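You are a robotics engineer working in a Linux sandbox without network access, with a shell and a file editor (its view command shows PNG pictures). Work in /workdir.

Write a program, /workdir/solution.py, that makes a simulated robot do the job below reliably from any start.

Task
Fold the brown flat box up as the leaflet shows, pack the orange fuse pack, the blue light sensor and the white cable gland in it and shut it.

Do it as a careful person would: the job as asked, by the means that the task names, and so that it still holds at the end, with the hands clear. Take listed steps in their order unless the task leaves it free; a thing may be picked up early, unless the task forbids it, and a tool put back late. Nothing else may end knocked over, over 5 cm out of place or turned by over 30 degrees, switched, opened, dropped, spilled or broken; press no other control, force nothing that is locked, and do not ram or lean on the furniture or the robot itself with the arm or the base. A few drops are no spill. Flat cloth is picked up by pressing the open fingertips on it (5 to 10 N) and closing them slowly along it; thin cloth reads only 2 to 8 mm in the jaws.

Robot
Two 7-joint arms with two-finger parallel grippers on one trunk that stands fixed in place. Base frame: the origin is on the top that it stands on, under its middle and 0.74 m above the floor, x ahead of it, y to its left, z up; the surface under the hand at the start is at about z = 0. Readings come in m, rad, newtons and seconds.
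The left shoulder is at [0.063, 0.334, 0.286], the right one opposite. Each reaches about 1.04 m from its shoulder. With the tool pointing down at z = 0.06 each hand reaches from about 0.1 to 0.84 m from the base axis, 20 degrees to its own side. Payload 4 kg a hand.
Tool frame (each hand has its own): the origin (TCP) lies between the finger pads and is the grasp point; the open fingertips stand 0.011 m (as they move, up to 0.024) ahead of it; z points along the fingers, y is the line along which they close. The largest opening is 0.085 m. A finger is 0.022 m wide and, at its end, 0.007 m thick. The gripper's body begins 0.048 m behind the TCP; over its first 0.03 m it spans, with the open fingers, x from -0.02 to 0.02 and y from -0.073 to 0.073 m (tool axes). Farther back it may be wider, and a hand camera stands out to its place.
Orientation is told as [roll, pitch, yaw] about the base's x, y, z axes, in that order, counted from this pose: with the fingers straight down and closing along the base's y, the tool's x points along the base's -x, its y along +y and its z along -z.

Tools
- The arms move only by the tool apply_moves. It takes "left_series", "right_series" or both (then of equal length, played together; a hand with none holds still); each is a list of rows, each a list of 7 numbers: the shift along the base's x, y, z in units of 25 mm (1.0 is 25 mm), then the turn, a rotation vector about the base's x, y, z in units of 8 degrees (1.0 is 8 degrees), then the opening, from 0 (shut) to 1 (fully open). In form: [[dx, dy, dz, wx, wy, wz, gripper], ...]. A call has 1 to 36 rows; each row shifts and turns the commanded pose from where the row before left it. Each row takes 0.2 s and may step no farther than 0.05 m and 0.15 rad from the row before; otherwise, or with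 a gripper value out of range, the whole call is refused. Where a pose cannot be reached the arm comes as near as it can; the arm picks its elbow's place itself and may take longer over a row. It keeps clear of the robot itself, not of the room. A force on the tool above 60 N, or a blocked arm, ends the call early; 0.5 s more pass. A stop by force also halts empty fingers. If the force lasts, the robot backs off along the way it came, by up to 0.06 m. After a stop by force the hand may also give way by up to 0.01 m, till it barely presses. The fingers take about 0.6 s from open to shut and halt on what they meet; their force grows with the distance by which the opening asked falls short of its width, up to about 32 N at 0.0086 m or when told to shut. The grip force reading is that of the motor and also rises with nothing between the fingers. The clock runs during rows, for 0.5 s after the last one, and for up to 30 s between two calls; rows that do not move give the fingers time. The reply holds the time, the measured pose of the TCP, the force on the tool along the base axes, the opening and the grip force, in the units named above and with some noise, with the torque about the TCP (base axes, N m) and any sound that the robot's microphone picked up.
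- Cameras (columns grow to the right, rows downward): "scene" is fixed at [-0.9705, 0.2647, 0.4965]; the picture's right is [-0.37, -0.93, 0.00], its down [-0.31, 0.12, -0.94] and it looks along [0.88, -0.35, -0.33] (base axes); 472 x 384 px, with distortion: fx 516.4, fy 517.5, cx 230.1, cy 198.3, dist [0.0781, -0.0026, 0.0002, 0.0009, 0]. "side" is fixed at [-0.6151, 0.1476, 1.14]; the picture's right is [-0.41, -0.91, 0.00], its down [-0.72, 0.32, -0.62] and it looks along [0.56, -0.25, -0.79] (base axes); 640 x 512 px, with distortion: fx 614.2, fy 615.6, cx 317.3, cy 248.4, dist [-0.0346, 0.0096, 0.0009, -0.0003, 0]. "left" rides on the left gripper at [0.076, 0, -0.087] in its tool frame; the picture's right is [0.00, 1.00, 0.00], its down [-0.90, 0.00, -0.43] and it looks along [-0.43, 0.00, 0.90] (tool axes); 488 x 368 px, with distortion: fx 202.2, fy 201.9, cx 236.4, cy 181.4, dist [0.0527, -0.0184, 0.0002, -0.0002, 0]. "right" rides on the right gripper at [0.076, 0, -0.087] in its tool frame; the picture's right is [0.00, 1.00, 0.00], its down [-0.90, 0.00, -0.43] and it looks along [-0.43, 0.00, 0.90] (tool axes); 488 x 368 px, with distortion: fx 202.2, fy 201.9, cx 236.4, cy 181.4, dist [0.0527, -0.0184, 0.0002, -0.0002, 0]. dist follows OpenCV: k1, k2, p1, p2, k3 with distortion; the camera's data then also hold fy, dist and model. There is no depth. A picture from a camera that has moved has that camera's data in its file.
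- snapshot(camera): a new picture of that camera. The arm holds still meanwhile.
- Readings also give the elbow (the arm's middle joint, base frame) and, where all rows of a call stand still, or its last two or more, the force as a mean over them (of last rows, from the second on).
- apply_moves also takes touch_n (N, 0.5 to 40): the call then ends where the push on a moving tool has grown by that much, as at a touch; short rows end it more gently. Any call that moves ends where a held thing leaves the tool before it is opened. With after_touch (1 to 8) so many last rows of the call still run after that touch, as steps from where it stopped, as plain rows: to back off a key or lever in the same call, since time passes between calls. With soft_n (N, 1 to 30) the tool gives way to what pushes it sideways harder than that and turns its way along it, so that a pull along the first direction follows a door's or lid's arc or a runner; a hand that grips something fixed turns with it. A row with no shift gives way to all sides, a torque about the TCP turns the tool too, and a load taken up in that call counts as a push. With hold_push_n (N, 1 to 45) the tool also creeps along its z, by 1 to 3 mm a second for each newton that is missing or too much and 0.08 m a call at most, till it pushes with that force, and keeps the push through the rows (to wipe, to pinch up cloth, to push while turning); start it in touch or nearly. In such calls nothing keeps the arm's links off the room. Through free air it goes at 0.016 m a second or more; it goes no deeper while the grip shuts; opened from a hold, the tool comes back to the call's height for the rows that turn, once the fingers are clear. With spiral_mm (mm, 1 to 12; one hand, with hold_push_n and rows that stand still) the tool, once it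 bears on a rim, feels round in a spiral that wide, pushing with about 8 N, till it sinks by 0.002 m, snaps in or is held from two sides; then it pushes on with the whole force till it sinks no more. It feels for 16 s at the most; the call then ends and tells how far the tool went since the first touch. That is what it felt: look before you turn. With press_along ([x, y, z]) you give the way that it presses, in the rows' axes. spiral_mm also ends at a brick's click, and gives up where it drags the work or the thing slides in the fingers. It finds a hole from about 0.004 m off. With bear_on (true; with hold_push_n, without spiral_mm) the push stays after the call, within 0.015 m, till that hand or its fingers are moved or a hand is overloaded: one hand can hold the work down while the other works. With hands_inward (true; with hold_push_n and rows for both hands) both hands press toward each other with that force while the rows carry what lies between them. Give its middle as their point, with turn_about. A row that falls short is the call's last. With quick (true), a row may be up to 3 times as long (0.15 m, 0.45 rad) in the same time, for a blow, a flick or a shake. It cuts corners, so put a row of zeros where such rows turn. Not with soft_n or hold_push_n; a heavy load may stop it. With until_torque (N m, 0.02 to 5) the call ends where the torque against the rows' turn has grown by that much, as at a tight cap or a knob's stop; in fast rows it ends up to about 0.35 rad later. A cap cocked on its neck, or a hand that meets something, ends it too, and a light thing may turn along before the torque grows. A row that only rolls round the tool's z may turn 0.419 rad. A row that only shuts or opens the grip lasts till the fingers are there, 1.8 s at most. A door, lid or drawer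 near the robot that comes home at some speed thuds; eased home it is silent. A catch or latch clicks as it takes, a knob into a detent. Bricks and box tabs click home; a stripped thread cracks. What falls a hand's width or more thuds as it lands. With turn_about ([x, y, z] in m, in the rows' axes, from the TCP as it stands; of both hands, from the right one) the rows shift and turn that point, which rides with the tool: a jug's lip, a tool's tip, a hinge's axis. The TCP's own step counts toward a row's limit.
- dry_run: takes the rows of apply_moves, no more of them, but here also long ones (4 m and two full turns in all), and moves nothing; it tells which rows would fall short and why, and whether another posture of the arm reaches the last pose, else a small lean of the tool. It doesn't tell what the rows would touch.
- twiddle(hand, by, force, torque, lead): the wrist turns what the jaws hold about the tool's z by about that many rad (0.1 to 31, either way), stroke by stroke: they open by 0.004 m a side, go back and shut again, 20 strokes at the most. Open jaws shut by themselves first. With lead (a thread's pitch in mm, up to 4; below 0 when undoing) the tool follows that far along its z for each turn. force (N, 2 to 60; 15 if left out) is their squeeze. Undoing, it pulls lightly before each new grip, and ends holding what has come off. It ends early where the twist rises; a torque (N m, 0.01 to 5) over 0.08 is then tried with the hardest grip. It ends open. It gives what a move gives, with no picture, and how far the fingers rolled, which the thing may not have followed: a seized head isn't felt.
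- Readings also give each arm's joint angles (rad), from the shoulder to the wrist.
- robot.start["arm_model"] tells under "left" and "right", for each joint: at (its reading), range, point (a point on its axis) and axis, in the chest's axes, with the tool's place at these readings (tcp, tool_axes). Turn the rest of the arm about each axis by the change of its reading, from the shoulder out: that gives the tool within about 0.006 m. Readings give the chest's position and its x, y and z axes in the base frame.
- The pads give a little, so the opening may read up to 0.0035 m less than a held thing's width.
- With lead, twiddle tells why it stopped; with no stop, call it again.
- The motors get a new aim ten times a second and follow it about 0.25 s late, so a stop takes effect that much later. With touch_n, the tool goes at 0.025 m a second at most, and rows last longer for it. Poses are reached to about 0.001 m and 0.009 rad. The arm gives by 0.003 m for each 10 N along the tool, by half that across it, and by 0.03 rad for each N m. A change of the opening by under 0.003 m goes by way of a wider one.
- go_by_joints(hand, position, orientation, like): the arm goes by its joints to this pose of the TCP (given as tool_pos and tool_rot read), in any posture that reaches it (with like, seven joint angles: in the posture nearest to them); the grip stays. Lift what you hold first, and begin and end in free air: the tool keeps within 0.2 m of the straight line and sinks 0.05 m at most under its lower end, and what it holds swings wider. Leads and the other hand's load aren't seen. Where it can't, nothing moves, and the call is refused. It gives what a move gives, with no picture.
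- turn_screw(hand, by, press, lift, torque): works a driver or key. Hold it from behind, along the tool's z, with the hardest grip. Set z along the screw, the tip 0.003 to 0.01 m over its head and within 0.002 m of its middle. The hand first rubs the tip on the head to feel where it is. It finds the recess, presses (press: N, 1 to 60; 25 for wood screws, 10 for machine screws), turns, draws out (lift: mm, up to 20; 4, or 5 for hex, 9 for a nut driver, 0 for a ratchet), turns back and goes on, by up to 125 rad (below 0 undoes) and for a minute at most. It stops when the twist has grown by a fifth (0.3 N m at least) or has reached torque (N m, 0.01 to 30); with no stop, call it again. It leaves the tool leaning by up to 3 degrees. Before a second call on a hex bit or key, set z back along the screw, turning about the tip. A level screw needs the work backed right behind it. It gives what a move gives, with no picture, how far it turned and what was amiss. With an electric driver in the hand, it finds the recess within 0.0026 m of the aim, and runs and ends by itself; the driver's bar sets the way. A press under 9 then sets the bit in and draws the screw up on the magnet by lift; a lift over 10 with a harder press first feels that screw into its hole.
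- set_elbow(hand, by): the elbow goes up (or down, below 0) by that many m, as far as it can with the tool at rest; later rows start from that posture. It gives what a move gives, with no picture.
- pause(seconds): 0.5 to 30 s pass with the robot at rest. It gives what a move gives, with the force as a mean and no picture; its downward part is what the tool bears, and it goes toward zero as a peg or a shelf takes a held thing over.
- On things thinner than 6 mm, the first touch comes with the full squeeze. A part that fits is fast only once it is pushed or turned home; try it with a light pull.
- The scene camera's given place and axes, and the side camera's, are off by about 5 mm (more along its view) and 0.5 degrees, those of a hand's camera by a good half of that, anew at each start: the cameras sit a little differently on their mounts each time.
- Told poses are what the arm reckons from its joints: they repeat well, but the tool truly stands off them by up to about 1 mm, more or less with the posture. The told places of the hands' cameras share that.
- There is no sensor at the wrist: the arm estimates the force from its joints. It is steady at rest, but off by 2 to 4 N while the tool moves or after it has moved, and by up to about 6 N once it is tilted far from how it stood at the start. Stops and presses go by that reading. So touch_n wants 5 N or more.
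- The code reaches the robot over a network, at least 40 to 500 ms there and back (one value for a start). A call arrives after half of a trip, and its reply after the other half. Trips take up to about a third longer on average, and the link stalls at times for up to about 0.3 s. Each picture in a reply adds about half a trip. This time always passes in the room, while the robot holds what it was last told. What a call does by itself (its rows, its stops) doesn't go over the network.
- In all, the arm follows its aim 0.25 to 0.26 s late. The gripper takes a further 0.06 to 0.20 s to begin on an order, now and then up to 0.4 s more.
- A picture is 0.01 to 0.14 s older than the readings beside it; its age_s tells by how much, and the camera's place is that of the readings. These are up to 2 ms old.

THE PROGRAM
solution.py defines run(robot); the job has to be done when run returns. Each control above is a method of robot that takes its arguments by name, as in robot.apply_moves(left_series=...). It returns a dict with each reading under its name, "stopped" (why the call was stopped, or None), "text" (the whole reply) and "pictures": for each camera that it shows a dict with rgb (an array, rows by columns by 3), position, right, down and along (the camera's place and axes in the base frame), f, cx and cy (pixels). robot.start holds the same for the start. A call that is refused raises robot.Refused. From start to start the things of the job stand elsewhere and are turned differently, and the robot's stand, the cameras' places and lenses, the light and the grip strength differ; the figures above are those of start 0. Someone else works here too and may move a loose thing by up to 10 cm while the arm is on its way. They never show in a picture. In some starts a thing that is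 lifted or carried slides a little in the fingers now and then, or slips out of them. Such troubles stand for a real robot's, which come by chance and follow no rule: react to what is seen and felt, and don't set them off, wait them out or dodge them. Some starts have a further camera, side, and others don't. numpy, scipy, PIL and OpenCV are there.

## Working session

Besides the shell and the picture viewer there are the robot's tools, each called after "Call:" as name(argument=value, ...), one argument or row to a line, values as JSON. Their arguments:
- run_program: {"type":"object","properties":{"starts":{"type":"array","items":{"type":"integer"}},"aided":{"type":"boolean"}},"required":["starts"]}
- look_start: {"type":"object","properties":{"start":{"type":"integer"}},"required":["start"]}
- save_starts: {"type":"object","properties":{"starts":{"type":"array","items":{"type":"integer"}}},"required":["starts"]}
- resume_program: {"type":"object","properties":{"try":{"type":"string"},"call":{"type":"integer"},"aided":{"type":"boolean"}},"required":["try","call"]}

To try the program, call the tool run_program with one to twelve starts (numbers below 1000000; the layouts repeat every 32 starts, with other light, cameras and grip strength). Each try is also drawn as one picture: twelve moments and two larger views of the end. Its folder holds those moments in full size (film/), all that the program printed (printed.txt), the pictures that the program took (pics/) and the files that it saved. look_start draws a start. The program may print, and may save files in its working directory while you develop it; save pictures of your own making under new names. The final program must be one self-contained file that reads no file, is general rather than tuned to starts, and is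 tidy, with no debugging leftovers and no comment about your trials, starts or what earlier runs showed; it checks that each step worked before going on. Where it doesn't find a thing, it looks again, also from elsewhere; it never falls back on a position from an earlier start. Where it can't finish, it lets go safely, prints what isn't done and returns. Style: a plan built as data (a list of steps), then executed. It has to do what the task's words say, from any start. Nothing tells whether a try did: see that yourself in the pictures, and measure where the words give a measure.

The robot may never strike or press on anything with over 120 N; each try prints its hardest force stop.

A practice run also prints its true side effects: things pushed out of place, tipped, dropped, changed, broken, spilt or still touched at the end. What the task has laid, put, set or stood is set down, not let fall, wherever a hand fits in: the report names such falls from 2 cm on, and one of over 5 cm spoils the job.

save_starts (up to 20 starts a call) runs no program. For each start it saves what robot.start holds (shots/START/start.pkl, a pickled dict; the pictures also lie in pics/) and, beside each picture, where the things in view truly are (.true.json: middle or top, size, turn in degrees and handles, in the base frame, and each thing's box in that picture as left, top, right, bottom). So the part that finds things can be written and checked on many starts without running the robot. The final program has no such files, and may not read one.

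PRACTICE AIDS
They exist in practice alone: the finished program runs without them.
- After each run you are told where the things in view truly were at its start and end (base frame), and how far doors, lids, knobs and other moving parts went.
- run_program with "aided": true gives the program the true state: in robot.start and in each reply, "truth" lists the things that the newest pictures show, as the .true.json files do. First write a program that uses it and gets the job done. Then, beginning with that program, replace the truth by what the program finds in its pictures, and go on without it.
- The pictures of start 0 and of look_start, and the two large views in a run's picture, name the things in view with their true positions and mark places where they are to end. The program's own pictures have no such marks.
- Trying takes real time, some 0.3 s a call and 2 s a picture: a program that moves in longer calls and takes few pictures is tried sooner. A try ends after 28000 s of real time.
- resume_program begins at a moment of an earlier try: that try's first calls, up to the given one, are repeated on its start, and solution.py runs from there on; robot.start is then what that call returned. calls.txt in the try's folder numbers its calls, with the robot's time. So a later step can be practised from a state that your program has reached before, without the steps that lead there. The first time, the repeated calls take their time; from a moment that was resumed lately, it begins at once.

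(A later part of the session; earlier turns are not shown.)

```bash
cd /workdir; ls; wc -l src/*.py; cat fake1.txt | tail -60
```

```text
__pycache__
build
dev.py
devjob.py
fake.py
fake1.txt
kin.py
lastlog
lay.py
main.py
mech.py
mkrooms.py
pics
rooms.pkl
runs
sheet
shots
solution.py
src
stages.py
start0
t1.py
t2.py
t3.py
t4.py
tab.py
tv.py
vis.py
  230 src/1_geometry.py
  133 src/2_arms.py
  343 src/3_vision.py
  241 src/4_planner.py
  157 src/5_robot.py
  305 src/6_job.py
  420 src/7_steps.py
   64 src/8_plan.py
 1893 total
0 OK {'park': 3, 'slide': 5, 'ease': np.float64(0.53)} {'joint': 18, 'room': 26, 'arms': 2} t=695 cpu=40
5 FAIL fold the sides up {'park': 3, 'slide': 0, 'ease': 1} {'joint': 50, 'room': 13, 'arms': 29} t=129 cpu=26
21 OK {'park': 1, 'slide': 4, 'ease': np.float64(0.43)} {'joint': 11, 'room': 27, 'arms': 5} t=654 cpu=40
22 FAIL crease the front wall {'park': 4, 'slide': 2, 'ease': np.float64(0.72)} {'joint': 20, 'room': 28, 'arms': 2} t=395 cpu=59
31 OK {'park': 2, 'slide': 2, 'ease': np.float64(0.8)} {'joint': 6, 'room': 22, 'arms': 9} t=729 cpu=61
13 FAIL fold the sides up {'park': 0, 'slide': 3, 'ease': 1} {'joint': 11, 'room': 27, 'arms': 32} t=102 cpu=29
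1 OK {'park': 2, 'slide': 3, 'ease': np.float64(0.47)} {'joint': 23, 'room': 40, 'arms': 23} t=626 cpu=27
2 OK {'park': 1, 'slide': 3, 'ease': np.float64(0.62)} {'joint': 23, 'room': 40, 'arms': 28} t=614 cpu=33
3 OK {'park': 1, 'slide': 3, 'ease': np.float64(0.33)} {'joint': 13, 'room': 32, 'arms': 28} t=616 cpu=43
4 OK {'park': 2, 'slide': 2, 'ease': np.float64(0.69)} {'joint': 23, 'room': 38, 'arms': 9} t=627 cpu=23
6 OK {'park': 0, 'slide': 3, 'ease': np.float64(0.33)} {'joint': 8, 'room': 39, 'arms': 16} t=614 cpu=43
7 OK {'park': 0, 'slide': 3, 'ease': np.float64(0.55)} {'joint': 19, 'room': 41, 'arms': 26} t=596 cpu=24
9 OK {'park': 3, 'slide': 5, 'ease': np.float64(0.58)} {'joint': 19, 'room': 37, 'arms': 27} t=701 cpu=25
10 OK {'park': 3, 'slide': 2, 'ease': np.float64(0.5)} {'joint': 21, 'room': 20, 'arms': 30} t=657 cpu=25
11 OK {'park': 2, 'slide': 4, 'ease': np.float64(0.32)} {'joint': 13, 'room': 32, 'arms': 20} t=651 cpu=43
12 OK {'park': 2, 'slide': 3, 'ease': np.float64(0.3)} {'joint': 13, 'room': 38, 'arms': 33} t=639 cpu=39
15 OK {'park': 2, 'slide': 3, 'ease': np.float64(0.49)} {'joint': 17, 'room': 38, 'arms': 9} t=641 cpu=37
16 OK {'park': 1, 'slide': 3, 'ease': np.float64(0.94)} {'joint': 23, 'room': -6, 'arms': 21} t=616 cpu=29
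17 OK {'park': 2, 'slide': 3, 'ease': np.float64(0.55)} {'joint': 18, 'room': 47, 'arms': 2} t=648 cpu=42
18 OK {'park': 2, 'slide': 2, 'ease': np.float64(0.41)} {'joint': 19, 'room': 37, 'arms': 22} t=625 cpu=33
19 OK {'park': 3, 'slide': 4, 'ease': np.float64(0.69)} {'joint': 24, 'room': 33, 'arms': 24} t=680 cpu=40
20 FAIL fold the sides up {'park': 1, 'slide': 4, 'ease': 1} {'joint': 47, 'room': 27, 'arms': 48} t=138 cpu=24
23 OK {'park': 2, 'slide': 4, 'ease': np.float64(0.8)} {'joint': 26, 'room': 36, 'arms': 15} t=657 cpu=30
24 OK {'park': 1, 'slide': 5, 'ease': np.float64(0.49)} {'joint': 19, 'room': 30, 'arms': 28} t=650 cpu=45
25 OK {'park': 1, 'slide': 3, 'ease': np.float64(0.45)} {'joint': 16, 'room': 38, 'arms': 24} t=618 cpu=26
26 OK {'park': 1, 'slide': 3, 'ease': np.float64(0.34)} {'joint': 29, 'room': 28, 'arms': 28} t=602 cpu=34
27 OK {'park': 3, 'slide': 4, 'ease': np.float64(0.95)} {'joint': 20, 'room': 33, 'arms': 15} t=679 cpu=31
28 OK {'park': 2, 'slide': 3, 'ease': np.float64(0.81)} {'joint': 21, 'room': 20, 'arms': 9} t=657 cpu=34
29 OK {'park': 3, 'slide': 1, 'ease': np.float64(0.44)} {'joint': 29, 'room': 27, 'arms': 38} t=636 cpu=30
30 OK {'park': 3, 'slide': 5, 'ease': np.float64(0.63)} {'joint': 21, 'room': 16, 'arms': 15} t=700 cpu=32
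```

```bash
cd /workdir; cat src/1_*.py src/2_*.py
```

```text
"""Folds the flat box, packs the fuse pack, the light sensor and the cable gland into it and shuts it.

Lengths are in mm, angles in degrees, joint angles in rad. A "place" is (x, y, yaw) on the bench.
The box frame has its origin under the middle of the floor, the front wall at -y and the lid at +y.
The job is the list PLAN at the end of this file.
"""
import itertools
import re
from functools import cache, partial
from typing import Callable, NamedTuple

import cv2
import numpy as np
from scipy.spatial import cKDTree
from scipy.spatial.distance import cdist
from scipy.spatial.transform import Rotation

X, Y, Z = np.eye(3)
ORIGIN = np.zeros(3)


class Trouble(Exception):
    """A step could not be done as planned."""


# ---------------------------------------------------------------- geometry

def sin(angle):
    return np.sin(np.radians(angle))


def cos(angle):
    return np.cos(np.radians(angle))


def norm(v):
    return np.linalg.norm(v, axis=-1)


def unit(v):
    v = np.asarray(v, float)
    return v / np.maximum(norm(v), 1e-9)[..., None]


def wrap(angle):
    return (angle + 180) % 360 - 180


def grid(*axes):
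    """All combinations of the values on the axes, one to a row."""
    return np.stack(np.meshgrid(*axes, indexing="ij"), -1).reshape(-1, len(axes)).astype(float)


def turn(axis, angle):
    return cv2.Rodrigues(unit(axis) * np.radians(angle))[0]


def about(axis, rad):
    """Rotations about the y (1) or z (2) axis, for an array of angles."""
    i, j = (axis + 1) % 3, (axis + 2) % 3
    R = np.zeros(np.shape(rad) + (3, 3))
    R[..., axis, axis] = 1
    R[..., i, i] = R[..., j, j] = np.cos(rad)
    R[..., j, i] = np.sin(rad)
    R[..., i, j] = -R[..., j, i]
    return R


def spin(yaw):
    return about(2, np.radians(yaw))


def flipped(R):
    return np.swapaxes(R, -1, -2)


def rotvec(R):
    return Rotation.from_matrix(R.reshape(-1, 3, 3)).as_rotvec().reshape(R.shape[:-1])


def to_world(place, points):
    """Points (n, 3) of a frame that stands at a place (3) or at many places (..., 3)."""
    place = np.asarray(place, float)
    return points @ spin(-place[..., 2]) + (place * [1, 1, 0])[..., None, :]


def to_local(place, points):
    place = np.asarray(place, float)
    return (points - place * [1, 1, 0]) @ spin(place[2])


def rim(corners, step):
    """Points along the edges of a closed polygon, each with its edge's direction."""
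    points, ways = [], []
    for a, b in zip(corners, np.roll(corners, -1, 0)):
        n = max(1, int(norm(b - a) / step))
        points.append(a + np.outer((np.arange(n) + 0.5) / n, b - a))
        ways.append(np.tile(unit(b - a), (n, 1)))
    return np.vstack(points), np.vstack(ways)


def between(start, end, share):
    """The place a share of the way from one place to another, turning the short way round."""
    return start + np.concatenate([(end - start)[..., :2], wrap(end - start)[..., 2:]], -1) * share


class Balls(NamedTuple):
    """Bodies made of balls: centres (..., n, 3) and radii (n)."""
    centres: np.ndarray
    radii: np.ndarray

    def gap(self, other):
        """The least gap between each of these bodies and one other body."""
        gaps = cdist(self.centres.reshape(-1, 3), other.centres) - other.radii
        return (gaps.min(1, initial=np.inf).reshape(self.centres.shape[:-1]) - self.radii).min(-1)


def joined(bodies):
    return Balls(np.concatenate([b.centres for b in bodies], -2), np.concatenate([b.radii for b in bodies]))


def dots(points, radius=0.0):
    return Balls(np.reshape(points, (-1, 3)), np.full(np.size(points) // 3, radius))


# ---------------------------------------------------------------- the things

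CARD = 3.0
WALL_TOP = 54.0
BENCH_HALF = np.array([650.0, 360.0])
LEAFLET_FACE = np.array([[-210, -96.5, 0], [210, -96.5, 0], [210, 56, 265], [-210, 56, 265]])
LEAFLET = np.vstack([LEAFLET_FACE, [[-210, 96.5, 0], [210, 96.5, 0]]])


class Part(NamedTuple):
    """A thing to pack: its length, width and height as it lies, and its place in the box."""
    size: tuple
    slot: tuple


PARTS = {"orange fuse pack": Part((62, 38, 17), (-42, -2, 0)), "blue light sensor": Part((50, 36, 18), (42, -2, 0)),
         "white cable gland": Part((38, 21, 20), (0, 41, 90))}


class Panel:
    """A convex piece of the blank, hinged to its parent along its first edge."""

    def __init__(self, parent, outline):
        corners = np.c_[np.array(outline, float), np.full(len(outline), CARD / 2)]
        self.parent, self.corners = parent, corners
        winding = np.sign(np.cross(corners[1] - corners[0], corners[2] - corners[1])[2])
        edges = unit(np.roll(corners, -1, 0) - corners) * winding
        self.axis = edges[0]
        self.normals = np.vstack([np.cross(edges, Z), Z, -Z])
        self.offsets = np.r_[(self.normals[:-2] * corners).sum(1), CARD, 0]
        self.rim, ways = rim(corners, 7)
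        self.outward = np.cross(ways * winding, Z)
        self.on_hinge = np.abs((self.rim - corners[0]) @ self.normals[0]) < 0.1
        low, high = corners.min(0), corners.max(0)
        inner = grid(np.arange(low[0] + 11, high[0], 22), np.arange(low[1] + 11, high[1], 22), [CARD / 2])
        self.inner = inner[(inner @ self.normals.T < self.offsets).all(1)]


def blank():
    def strip(parent, half, start, end):
        return Panel(parent, [(-half, start), (half, start), (half, end), (-half, end)])

    panels = {
        "floor": strip(None, 96.5, -81.6, 81.6),
        "front wall": strip("floor", 98, -81.6, -132.6),
        "wall top": strip("front wall", 97, -132.6, -139.4),
        "inner wall": strip("wall top", 93, -139.4, -188.5),
        "back wall": strip("floor", 98, 81.6, 132.4),
        "lid": strip("back wall", 92.2, 132.4, 285.2),
        "flap": Panel("lid", [(-88, 285.2), (88, 285.2), (76, 329), (-76, 329)]),
    }
    wing = np.array([(92.2, 279), (92.2, 137), (108, 144), (121, 155), (131, 169), (136, 185), (136, 261)])
    ear = np.array([(99.5, 78.2), (146, 78.2), (146, 117.2), (136, 136.7), (99.5, 136.7)])
    side = np.array([(96.5, -78.2), (96.5, 78.2), (148, 78.2), (148, -78.2)])
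    for name, sx in SIDES.items():
        panels[f"{name} side"] = Panel("floor", side * [sx, 1])
        panels[f"{name} wing"] = Panel("lid", wing * [sx, 1])
        for end, sy in ENDS.items():
            panels[f"{name} {end} ear"] = Panel(f"{name} side", ear * [sx, sy])
    return panels


SIDES = {"left": -1, "right": 1}
ENDS = {"front": -1, "back": 1}
PANELS = blank()


def fold(angles, place=(0, 0, 0)):
    """For each panel the rotation and shift that take its flat points to where they are."""
    frames = {"floor": (spin(place[2]), np.array([place[0], place[1], 0.0]))}
    for name, panel in PANELS.items():
        if panel.parent:
            R, t = frames[panel.parent]
            if angles.get(name):
                Q = turn(panel.axis, angles[name])
                R, t = R @ Q, t + R @ (panel.corners[0] - Q @ panel.corners[0])
            frames[name] = R, t
    return frames


def card_points(angles, names=PANELS):
    """Points all over the named panels, in the box frame."""
    frames = fold(angles)
    return np.vstack([np.vstack([PANELS[n].rim[::2], PANELS[n].corners, PANELS[n].inner]) @ frames[n][0].T
                      + frames[n][1] for n in names])


def branch(name):
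    """A panel and all that hang on it."""
    return [name] + [n for child, panel in PANELS.items() if panel.parent == name for n in branch(child)]


def cast(origin, rays, frames, names=PANELS):
    """The number of the first panel that each ray meets (-1 for none) and how far away it is."""
    label, depth = np.full(len(rays), -1), np.full(len(rays), np.inf)
    for i, (name, panel) in enumerate(PANELS.items()):
        if name in names:
            R, t = frames[name]
            slope = (panel.normals @ R.T) @ rays.T
            slope[np.abs(slope) < 1e-9] = 1e-9
            reach = (panel.offsets - panel.normals @ R.T @ (origin - t))[:, None] / slope
            enter = np.where(slope < 0, reach, 0).max(0)
            hit = (enter < np.where(slope > 0, reach, np.inf).min(0)) & (enter < depth)
            label[hit], depth[hit] = i, enter[hit]
    return label, depth


# ---------------------------------------------------------------- the arms

HANDS = ("left", "right")
OTHER = {"left": "right", "right": "left"}
UPPER_ARM, FOREARM, WRIST_TO_TCP = 420.8, 314.4, 309.5
SHOULDER = {"left": np.array([60, 330, 285.8]), "right": np.array([60, -330, 285.8])}
JOINT_SIGN = {"left": np.array([-1, 1, 1, 1, 1, 1, 1]), "right": np.array([1, 1, -1, 1, -1, 1, -1])}
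JOINT_LOW = np.array([-3.054, -2.199, -3.054, 0.035, -3.054, -2.042, -3.054])
JOINT_HIGH = np.array([3.054, 2.199, 3.054, 2.531, 3.054, 2.042, 3.054])
FLANGE = np.diag([-1.0, -1, 1])
TOOL_DOWN = np.diag([-1.0, 1, -1])
OPEN = 85.0
CAMERA_AT = np.array([76.0, 0, -87])
POSTS = [(np.array(a, float), np.array(b, float), radius) for a, b, radius in [
    ((0, 0, 0), (0, 0, 40), 50), ((-85, 0, 90), (30, 0, 90), 36), ((0, 0, 100), (-190, 0, 820), 24),
    ((-190, -40, 860), (-190, 40, 860), 110), *[(top * [1, 1, 0], top, 56) for top in SHOULDER.values()]]]


class Pose(NamedTuple):
    """Where the TCP is, the tool's axes, and the opening."""
    point: np.ndarray
    axes: np.ndarray
    opening: float

    def at(self, place):
        return Pose(to_world(place, self.point[None])[0], spin(place[2]) @ self.axes, self.opening)

    def shifted(self, by):
        return self._replace(point=self.point + by)


def tip_ahead(opening):
    """How far the fingertips stand ahead of the TCP."""
    return np.sqrt(57.5 ** 2 - (37 - (OPEN - opening) / 2) ** 2) - 33


def tip_at(point, axes, opening=0.0, offset=(0, 0, 0)):
    """The pose that puts the middle of the fingertips, or a tool point that far from it, at a point."""
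    return Pose(np.asarray(point, float) - axes @ (offset + Z * tip_ahead(opening)), axes, float(opening))


def tip_of(pose, offset=(0, 0, 0)):
    return pose.point + pose.axes @ (offset + Z * tip_ahead(pose.opening))


def facing(camera):
    """Tool axes with the fingers straight down and the camera on the given side."""
    camera = unit(camera)
    return np.array([camera, np.cross(-Z, camera), -Z]).T


def lean(toward, angle):
    """The rotation that tips an upright hand's wrist toward a level direction."""
    return turn(np.cross(Z, toward), angle)


def hand_balls(opening):
    """Balls (x, y, z, radius) in the tool frame that hold the hand; the first four are the pads."""
    half, tip = opening / 2, tip_ahead(opening)
    fingers = [(half + 2, tip - 9, 10), (half + 3, tip - 26, 11), (half * 0.8 + 14, tip - 48, 16),
               (half * 0.45 + 28, -40, 17), (half * 0.2 + 44, -60, 19), (28, -66, 22)]
    balls = [(0, side * y, z, r) for y, z, r in fingers for side in (-1, 1)]
    balls += [(0, 0, -62, 20), (0, 0, -108, 42), (0, 0, -145, 43), (84, 0, -100, 25), (56, 0, -108, 18),
              (-40, 0, -102, 23), (62, -25, -165, 25), (62, 25, -165, 25), (0, 0, -195, 45), (0, 0, -250, 47)]
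    return np.array(balls, float)


def links(hand, q):
    """Elbow, wrist, TCP, tool axes and the joints' axes for joint angles (..., 7)."""
    angles = q * JOINT_SIGN[hand]
    R, axes, ahead = np.eye(3), [], []
    for i in range(7):
        R = R @ about(2 - i % 2, angles[..., i])
        axes.append(R[..., 2 - i % 2] * JOINT_SIGN[hand][i])
        ahead.append(R[..., 2])
    elbow = SHOULDER[hand] + UPPER_ARM * ahead[1]
    wrist = elbow + FOREARM * ahead[3]
    return elbow, wrist, wrist + WRIST_TO_TCP * ahead[5], R @ FLANGE, np.stack(axes, -2)


def elbow_for(hand, wrist, swing):
    """The elbow for a wrist point, swung by so many degrees from its highest place."""
    reach = np.clip(norm(wrist - SHOULDER[hand]), 110, UPPER_ARM + FOREARM - 0.01)[..., None]
    way = unit(wrist - SHOULDER[hand])
    along = (UPPER_ARM ** 2 - FOREARM ** 2 + reach ** 2) / (2 * reach)
    up = unit(Z - way * way[..., 2:])
    swing = np.asarray(swing, float)[..., None]
    out = cos(swing) * up + sin(swing) * np.cross(way, up)
    return SHOULDER[hand] + along * way + np.sqrt(np.maximum(UPPER_ARM ** 2 - along ** 2, 0)) * out


def postures(hand, points, axes, swing, flip):
    """Joint angles that reach poses, each with its swing of the elbow and its way of bending the wrist."""
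    wrist = points - WRIST_TO_TCP * axes[..., 2]
    elbow = elbow_for(hand, wrist, swing)

    def aim(v, sign=1):
        return np.arctan2(sign * v[:, 1], sign * v[:, 0]), sign * np.arccos(np.clip(v[:, 2], -1, 1))

    t1, t2 = aim(unit(elbow - SHOULDER[hand]))
    R = about(2, t1) @ about(1, t2)
    t3, t4 = aim(np.einsum("nji,nj->ni", R, unit(wrist - elbow)))
    rest = flipped(R @ about(2, t3) @ about(1, t4)) @ axes @ FLANGE
    t5, t6 = aim(rest[..., 2], flip)
    t7 = np.arctan2(flip * rest[:, 2, 1], -flip * rest[:, 2, 0])
    return np.stack([t1, t2, t3, t4, t5, t6, t7], -1) * JOINT_SIGN[hand]


def follow(hand, q, points, axes, share):
    """Joint angles after a share of the way to poses; the arm turns its joints as little as it can."""
    elbow, wrist, tcp, now, spins = links(hand, q)
    pivots = np.stack([np.broadcast_to(SHOULDER[hand], elbow.shape)] * 3 + [elbow] + [wrist] * 3, -2)
    effect = np.concatenate([np.cross(spins, tcp[..., None, :] - pivots) / 1000, spins], -1)
    miss = np.concatenate([(points - tcp) / 1000, rotvec(axes @ flipped(now))], -1)
    return q + share * (effect @ np.linalg.solve(flipped(effect) @ effect + 1e-5 * np.eye(6), miss[..., None]))[..., 0]


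def arm_balls(hand, elbow, wrist):
    """Balls along the upper arm (the first four) and the forearm."""
    upper = SHOULDER[hand] + (elbow - SHOULDER[hand])[..., None, :] * np.linspace(0.4, 1, 4)[:, None]
    fore = elbow[..., None, :] + (wrist - elbow)[..., None, :] * np.linspace(0.25, 1, 4)[:, None]
    return np.concatenate([upper, fore], -2), np.array([48, 46, 54, 60, 50, 44, 48, 54.0])


def body_balls(hand, q, opening):
    """The balls that hold the hand and the arm, for joint angles (..., 7)."""
    elbow, wrist, tcp, axes, _ = links(hand, q)
    balls = hand_balls(opening)
    centres, radii = arm_balls(hand, elbow, wrist)
    palm = tcp[..., None, :] + balls[:, :3] @ flipped(axes)
    return Balls(np.concatenate([palm, centres], -2), np.r_[balls[:, 3], radii])
```

```bash
cd /workdir; cat src/3_*.py
```

```text
# ---------------------------------------------------------------- seeing

class Camera:
    """What is learnt about one camera: its colour cast and how it really sits on its mount."""

    def __init__(self, name, picture):
        self.on_hand = name in HANDS
        self.mount = np.zeros(6)
        self.mount_doubt = np.repeat([3.0, 0.3] if self.on_hand else [6.0, 0.5], 3)
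        rgb = picture["rgb"] + 4.0
        warmth, bright = np.log(rgb[..., 0] / rgb[..., 2]), rgb.mean(2)
        self.cast = np.median(warmth[(bright > 50) & (bright < 200) & (np.abs(warmth) < 0.27)])


class View:
    """A picture with its geometry, its colours and the places in it that the robot may cover."""

    def __init__(self, camera, picture, robot_balls):
        self.camera = camera
        self.told = 1000 * np.array(picture["position"]), np.array([picture[k] for k in ("right", "down", "along")])
        self.focal = np.array([picture["f"], picture.get("fy", picture["f"])])
        self.centre = np.array([picture["cx"], picture["cy"]])
        self.dist = np.array(picture.get("dist", np.zeros(5)), float)
        self.rgb = picture["rgb"].astype(np.float32) + 4
        soft = cv2.GaussianBlur(self.rgb, (0, 0), 0.7)
        self.warmth = np.log(soft[..., 0] / soft[..., 2]) - np.float32(camera.cast)
        self.shade = np.log(soft.mean(2))
        self.robot = self.mask(*robot_balls)
        self.clear = (~self.robot).astype(np.float32)
        brown = np.clip((self.warmth - 0.24) / 0.1, -1, 1) * ((self.warmth < 0.95) & (soft[..., 0] > 24))
        self.card = self.brown = np.where(self.robot, 0, brown).astype(np.float32)

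    def frame(self):
        origin, axes = self.told
        mount = self.camera.mount
        return origin + mount[:3] @ axes, cv2.Rodrigues(np.radians(mount[3:]))[0] @ axes

    def project(self, points):
        """Pixels of points; those behind the camera come out far off the picture."""
        origin, axes = self.frame()
        seen = (points - origin) @ axes.T
        x, y = np.moveaxis(seen[..., :2] / np.maximum(seen[..., 2:], 1e-3), -1, 0)
        k1, k2, p1, p2, k3 = self.dist
        r2 = np.minimum(x * x + y * y, 3)
        gain = 1 + r2 * (k1 + r2 * (k2 + r2 * k3))
        bent = np.stack([x * gain + p2 * r2 + 2 * x * (p1 * y + p2 * x) * (r2 < 3),
                         y * gain + p1 * r2 + 2 * y * (p1 * y + p2 * x) * (r2 < 3)], -1)
        return np.clip(np.where(seen[..., 2:] > 1e-3, bent * self.focal + self.centre, -9000), -9000, 9000)

    def rays(self, pixels):
        flat = ((pixels - self.centre) / self.focal).reshape(-1, 1, 2)
        xy = cv2.undistortPoints(flat, np.eye(3), self.dist)[:, 0]
        return unit(np.c_[xy, np.ones(len(xy))]) @ self.frame()[1]

    def on_level(self, pixels, height):
        """Where pixels' rays meet a level plane."""
        origin, rays = self.frame()[0], self.rays(pixels)
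        return origin + rays * (height - origin[2]) / np.minimum(rays[:, 2:], -1e-6)

    def read(self, image, pixels):
        """Values of an image at pixels (..., 2), zero outside it."""
        flat = pixels.reshape(-1, 2).astype(np.float32)
        rows = np.pad(flat, ((0, -len(flat) % 1024), (0, 0))).reshape(-1, 1024, 2)
        values = cv2.remap(image, rows, None, cv2.INTER_LINEAR).reshape(-1, *image.shape[2:])
        return values[:len(flat)].reshape(pixels.shape[:-1] + image.shape[2:])

    def hull(self, points):
        """The pixels that a convex body covers."""
        origin, axes = self.frame()
        points = np.vstack([points, *[np.linspace(a, b, 9) for a, b in itertools.combinations(points, 2)]])
        points = points[(points - origin) @ axes[2] > 10]
        image = np.zeros(self.shade.shape, np.uint8)
        if len(points) > 2:
            cv2.fillConvexPoly(image, cv2.convexHull(self.project(points).astype(np.int32)), 1)
        return image > 0

    def mask(self, centres, radii):
        """The pixels that balls cover."""
        origin, axes = self.frame()
        image = np.zeros(self.shade.shape, np.uint8)
        ring = np.radians(np.arange(0, 360, 30))[:, None]
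        for centre, radius in zip(centres, radii):
            way, far = unit(centre - origin), norm(centre - origin)
            if far > 1.3 * radius and way @ axes[2] > 0.3:
                across = unit(np.cross(way, axes[0] + 0.01))
                edge = np.cos(ring) * across + np.sin(ring) * np.cross(way, across)
                points = centre + edge * radius / np.sqrt(1 - (radius / far) ** 2)
                cv2.fillConvexPoly(image, cv2.convexHull(self.project(points).astype(np.int32)), 1)
        return image > 0

    def ignore_leaflet(self, place):
        """The drawings on the leaflet are as brown as the box."""
        self.leaflet = np.zeros_like(self.robot)
        if place is not None:
            self.leaflet = self.hull(to_world(place, (LEAFLET - [0, 0, 130]) * 1.06 + [0, 0, 130]))
        self.card = np.where(self.leaflet, np.minimum(self.brown, 0), self.brown)


def climb(score, start, steps, rounds=4):
    """Pattern search round a place for the highest score, with ever smaller steps."""
    moves = grid(*[np.arange(-2, 3)] * 3) * steps
    for k in range(rounds):
        tried = start + moves / 2 ** k
        values = score(tried)
        start = tried[np.argmax(values)]
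    return start, values.max()


def find_blank(views):
    """The place of the flat blank, by matching its shape with the brown that lies on the bench."""
    cell, half = 6.0, 1080
    axis = np.arange(-half, half + 1, cell)
    ground = grid(axis, axis, [CARD]).reshape(len(axis), len(axis), 3)
    brown = sum(view.read(view.card, view.project(ground)) for view in views).clip(-1, 1)
    shape = np.zeros((121, 121), np.uint8)
    for panel in PANELS.values():
        cv2.fillConvexPoly(shape, np.round(panel.corners[:, 1::-1] / cell + 60).astype(np.int32), 1)
    shape = cv2.morphologyEx(shape, cv2.MORPH_CLOSE, np.ones((3, 3)))
    pattern = (2.0 * shape - cv2.dilate(shape, np.ones((11, 11)))).astype(np.float32)
    best = (-np.inf,)
    for yaw in np.arange(0, 360, 4.0):
        turned = cv2.warpAffine(pattern, cv2.getRotationMatrix2D((60, 60), yaw, 1), pattern.shape)
        _, value, _, (j, i) = cv2.minMaxLoc(cv2.filter2D(brown, -1, turned, borderType=cv2.BORDER_CONSTANT))
        best = max(best, (value / np.abs(pattern).sum(), axis[i], axis[j], wrap(yaw)))
    return np.array(best[1:]) if best[0] > 0.3 else None


def find_leaflet(views, box):
    """The place of the leaflet's stand, by its bright face against what is round it."""
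    middle = LEAFLET_FACE.mean(0)
    edge, ways = rim(LEAFLET_FACE, 45)
    out = np.cross(ways, unit(np.cross(*np.diff(LEAFLET_FACE[:3], axis=0))))
    inner = middle + (edge - middle) * np.resize([0.35, 0.7, 0.88], len(edge))[:, None]
    papers = []
    for view in views:
        level = np.median(view.shade[(view.shade > np.log(50)) & (np.abs(view.warmth) < 0.2)])
        paper = np.maximum(np.clip((view.shade - level - 0.28) / 0.1, -1, 1), view.card) * view.clear
        for name in PANELS:
            paper[view.hull(to_world(box, PANELS[name].corners))] = -0.5
        papers.append(cv2.GaussianBlur(paper.astype(np.float32), (0, 0), 2))

    def fronts(view, places):
        return ((view.frame()[0][:2] - places[:, :2]) * spin(places[:, 2])[:, :2, 1]).sum(1) < 0.5 * view.frame()[0][2]

    def filled(places):
        probes = to_world(places, np.vstack([inner, edge + 35 * out]))
        weights = np.repeat([1, -0.7], len(edge)) / len(edge)
        return sum(view.read(paper, view.project(probes)) @ weights * fronts(view, places)
                   for view, paper in zip(views, papers) if not view.camera.on_hand)

    def outlined(places):
        total = 0
        for view in views:
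            a, b = (view.project(to_world(places, edge + k * out)) for k in (-5, 7))
            step = np.clip(view.read(view.shade, a) - view.read(view.shade, b), -0.4, 0.4)
            total = total + (step * view.read(view.clear, a) * view.read(view.clear, b)).mean(1) * fronts(view, places)
        return total + 0.2 * filled(places)

    spots = grid(np.arange(-720, 721, 40), np.arange(-720, 721, 40)) + box[:2]
    spots = spots[(norm(spots - box[:2]) > 220) & (norm(spots - box[:2]) < 720)]
    away = np.degrees(np.arctan2(*(spots - box[:2]).T[::-1])) - 90
    places = np.vstack([np.c_[spots, away + offset] for offset in np.arange(-72, 73, 12)])
    starts = [climb(filled, place, [15, 15, 5], 2)[0] for place in places[np.argsort(-filled(places))[:6]]]
    place, value = max((climb(outlined, start, [8, 8, 2.5]) for start in starts), key=lambda found: found[1])
    return place if value > 0.15 else None


def find_bench(views, leaflet, standing):
    """The place of the bench top, from its edges; its back, with the pegboard, lies behind the leaflet."""
    def contrast(yaw, axis, offsets, span):
        line = grid(offsets, span, [0])[:, [axis, 1 - axis, 2]].reshape(len(offsets), -1, 3) @ spin(-yaw)
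        total = 0
        for view in views:
            a, b = (view.project(line + k * spin(yaw)[:, axis]) for k in (-6, 6))
            usable = (view.clear * ~view.leaflet * (view.card < 0)).astype(np.float32)
            step = np.clip(view.read(view.shade, a) - view.read(view.shade, b), -0.2, 0.2)
            total = total + (step * (np.minimum(view.read(usable, a), view.read(usable, b)) > 0.99)).mean(1)
        return total

    def middle(yaw, axis, span):
        on = to_local((0, 0, yaw), standing)[:, axis]
        half = BENCH_HALF[axis]
        offsets = np.arange(on.max() - half - 10, on.min() + half + 11, 4.0)
        if not len(offsets):
            return -np.inf, 0
        value = contrast(yaw, axis, offsets + half, span) - contrast(yaw, axis, offsets - half, span)
        return value.max(), offsets[np.argmax(value)]

    def across(yaw):
        on = to_local((0, 0, yaw), standing)[:, 0]
        return (*middle(yaw, 1, np.linspace(on.min() - 80, on.max() + 250, 60)), yaw)

    yaw = max(across(leaflet[2] + k) for k in np.arange(-30, 31, 1.5))[2]
    _, y, yaw = max(across(yaw + k) for k in np.arange(-1, 1.1, 0.5))
    value, x = middle(yaw, 0, np.linspace(y - 330, y + 330, 50))
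    return np.r_[spin(yaw)[:2, :2] @ [x, y], yaw] if np.isfinite(value) else None


def outline_matches(view, frames, reach):
    """Points on the box's outline against the background, and where the picture shows that outline."""
    origin = view.frame()[0]
    rows = []
    for i, (name, panel) in enumerate(PANELS.items()):
        R, t = frames[name]
        points = panel.rim @ R.T + t
        pixels = view.project(points)
        along = unit(view.project(points + np.cross(panel.outward, Z) @ R.T) - pixels)
        normal = along[:, ::-1] * [1, -1]
        normal *= np.sign(((view.project(points + panel.outward @ R.T) - pixels) * normal).sum(1))[:, None]
        face = np.sign(((view.project(points + R[:, 2]) - pixels) * normal).sum(1))
        flat = panel.rim + np.outer(face, Z) * CARD / 2
        rows.append(np.c_[np.full(len(flat), i), flat, view.project(flat @ R.T + t), normal, panel.on_hinge])
    rows = np.vstack(rows)
    rows = rows[view.read(view.clear, rows[:, 4:6]) > 0.99]
    for k in (2, 5):
        if len(rows):
            rows = rows[cast(origin, view.rays(rows[:, 4:6] + k * rows[:, 6:8]), frames)[0] < 0]
    if not len(rows):
        return rows, 0
    shifts = np.arange(-reach - 3, reach + 4)
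    profile = view.read(view.card, rows[:, None, 4:6] + shifts[:, None] * rows[:, None, 6:8])
    drop = (profile[:, :-6] + profile[:, 1:-5] - profile[:, 5:-1] - profile[:, 6:]) / 4
    best = np.argmax(drop - 0.01 * np.abs(shifts[3:-3]), 1)
    known = (np.abs(profile) > 0).mean(1) > 0.9
    found = drop[np.arange(len(rows)), best] > 0.7
    rows, shift = rows[found], shifts[3:-3][best[found]].astype(float)
    for _ in range(2 * bool(len(rows))):
        line = rows[:, None, 4:6] + (shift[:, None] + np.linspace(-2.5, 2.5, 11))[..., None] * rows[:, None, 6:8]
        colours = view.read(view.rgb, line)
        contrast = colours[:, :1] - colours[:, -1:]
        share = ((colours - colours[:, -1:]) * contrast).sum(2) / ((contrast ** 2).sum(2) + 1)
        shift += np.clip(0.5 * share.clip(0, 1).sum(1) - 2.75, -1.5, 1.5)
    rows[:, 4:6] += shift[:, None] * rows[:, 6:8]
    return rows, (known | found).sum()


class Fit(NamedTuple):
    """The box as the pictures show it, how much of its outline was found, and the place's doubt in mm."""
    place: np.ndarray
    angles: dict
    share: float
    doubt: float


def fit_box(views, place, angles, loose=(), calibrate=False):
    """Fits the box's place, its loose hinges and, if asked, the cameras' mounts to its outline."""
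    cameras = list({id(view.camera): view.camera for view in views}.values()) if calibrate else []
    prior = np.r_[place, [angles[name] for name in loose], np.zeros(6 * len(cameras))]
    doubt = np.concatenate([[40, 40, 15], np.full(len(loose), 5.0), *[camera.mount_doubt for camera in cameras]])
    state = np.concatenate([prior[:3 + len(loose)], *[camera.mount for camera in cameras]])

    def apply(values):
        for camera, mount in zip(cameras, values[3 + len(loose):].reshape(-1, 6)):
            camera.mount = mount
        return fold({**angles, **dict(zip(loose, values[3:]))}, values[:3])

    def misses(values, matches):
        frames = apply(values).values()
        R, t = (np.array(column) for column in zip(*frames))
        out = []
        for view, (rows, _) in zip(views, matches):
            i = rows[:, 0].astype(int)
            pixels = view.project(np.einsum("nij,nj->ni", R[i], rows[:, 1:4]) + t[i])
            out.append(((pixels - rows[:, 4:6]) * rows[:, 6:8]).sum(1))
        return np.concatenate(out)

    for reach, slack in ((12, 5), (9, 3), (6, 1.5), (4, 1), (3, 0.8)):
        matches = [outline_matches(view, apply(state), reach) for view in views]
        trust = np.concatenate([np.where(rows[:, 8] > 0, 0.3, 1) * (1 if view.camera.on_hand else 0.15)
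                                for view, (rows, _) in zip(views, matches)]) / 4
        miss = misses(state, matches)
        slope = np.array([misses(state + step, matches) - miss for step in 0.01 * np.eye(len(state))]).T / 0.01
        move = np.zeros(len(state))
        for _ in range(3):
            weight = trust / (1 + ((miss + slope @ move) / slack) ** 2)
            stiffness = slope.T @ (weight[:, None] * slope) + np.diag(doubt ** -2.0)
            move = np.linalg.solve(stiffness, (prior - state) / doubt ** 2 - slope.T @ (weight * miss))
        state = state + move
    share = (np.abs(misses(state, matches)) < 2).sum() / max(20, sum(count for _, count in matches))
    spread = np.sqrt(np.diag(np.linalg.inv(stiffness))[:3]) * [1, 1, 3]
    return Fit(state[:3], {**angles, **dict(zip(loose, state[3:]))}, share, spread.max())


def seek_box(views, place, angles):
    """The likeliest place of the box within a good hand's width of where it was."""
    frames, inside = fold(angles), card_points(angles)[::3]
    around = grid(np.arange(-200, 201, 16), np.arange(-240, 381, 16), [0])
    near = norm(around[:, None, :2] - inside[None, :, :2]).min(1)
    around = around[near < 60]
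    probes = []
    for view in views:
        origin = to_local(place, view.frame()[0])
        bare = around[cast(origin, unit(around - origin), frames)[0] < 0][::2]
        weights = np.r_[np.full(len(inside), 1 / len(inside)), np.full(len(bare), -1 / max(1, len(bare)))]
        probes.append((np.vstack([inside, bare]), weights))

    def score(places):
        return sum(view.read(view.card, view.project(to_world(places, points))) @ weights
                   for view, (points, weights) in zip(views, probes))

    places = place + grid(np.arange(-120, 121, 20), np.arange(-120, 121, 20), np.arange(-30, 31, 10))
    return climb(score, places[np.argmax(score(places))], [8, 8, 4], 3)[0]


def measure_hinge(views, place, angles, name, tried):
    """The angle of one hinge, out of those tried, that best explains the outline and the shading."""
    moving = branch(name)
    still = [n for n in PANELS if n not in moving]
    swept = to_world(place, np.vstack([card_points({**angles, name: a}, moving) for a in tried[::3]]))
    cost = np.zeros(len(tried))
    for view in views:
        corners = view.project(swept)
        low = np.maximum(corners.min(0) - 12, 0)
        high = np.minimum(corners.max(0) + 12, view.shade.shape[::-1])
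        step = max(1.0, np.sqrt(np.prod(np.maximum(high - low, 0)) / 6000))
        pixels = grid(np.arange(low[0], high[0], step), np.arange(low[1], high[1], step))
        if len(pixels):
            pixels = pixels[np.abs(view.read(view.card, pixels)) > 0.5]
        if not len(pixels):
            continue
        origin, rays = view.frame()[0], view.rays(pixels)
        brown, shade = view.read(view.card, pixels) > 0, view.read(view.shade, pixels)
        behind, far = cast(origin, rays, fold(angles, place), still)
        for k, angle in enumerate(tried):
            label, depth = cast(origin, rays, fold({**angles, name: angle}, place), moving)
            label = np.where(depth < far, label, behind)
            both = brown & (label >= 0)
            mean = np.bincount(label[both], shade[both], len(PANELS)) / np.maximum(
                np.bincount(label[both], None, len(PANELS)), 1)
            uneven = np.minimum(((shade[both] - mean[label[both]]) / 0.35) ** 2, 1).sum()
            cost[k] += ((brown != (label >= 0)).sum() + 0.7 * uneven) * step ** 2
    return tried[np.argmin(cost)], cost


class Find(NamedTuple):
    place: np.ndarray
    doubt: float


def find_part(view, name):
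    return []
```

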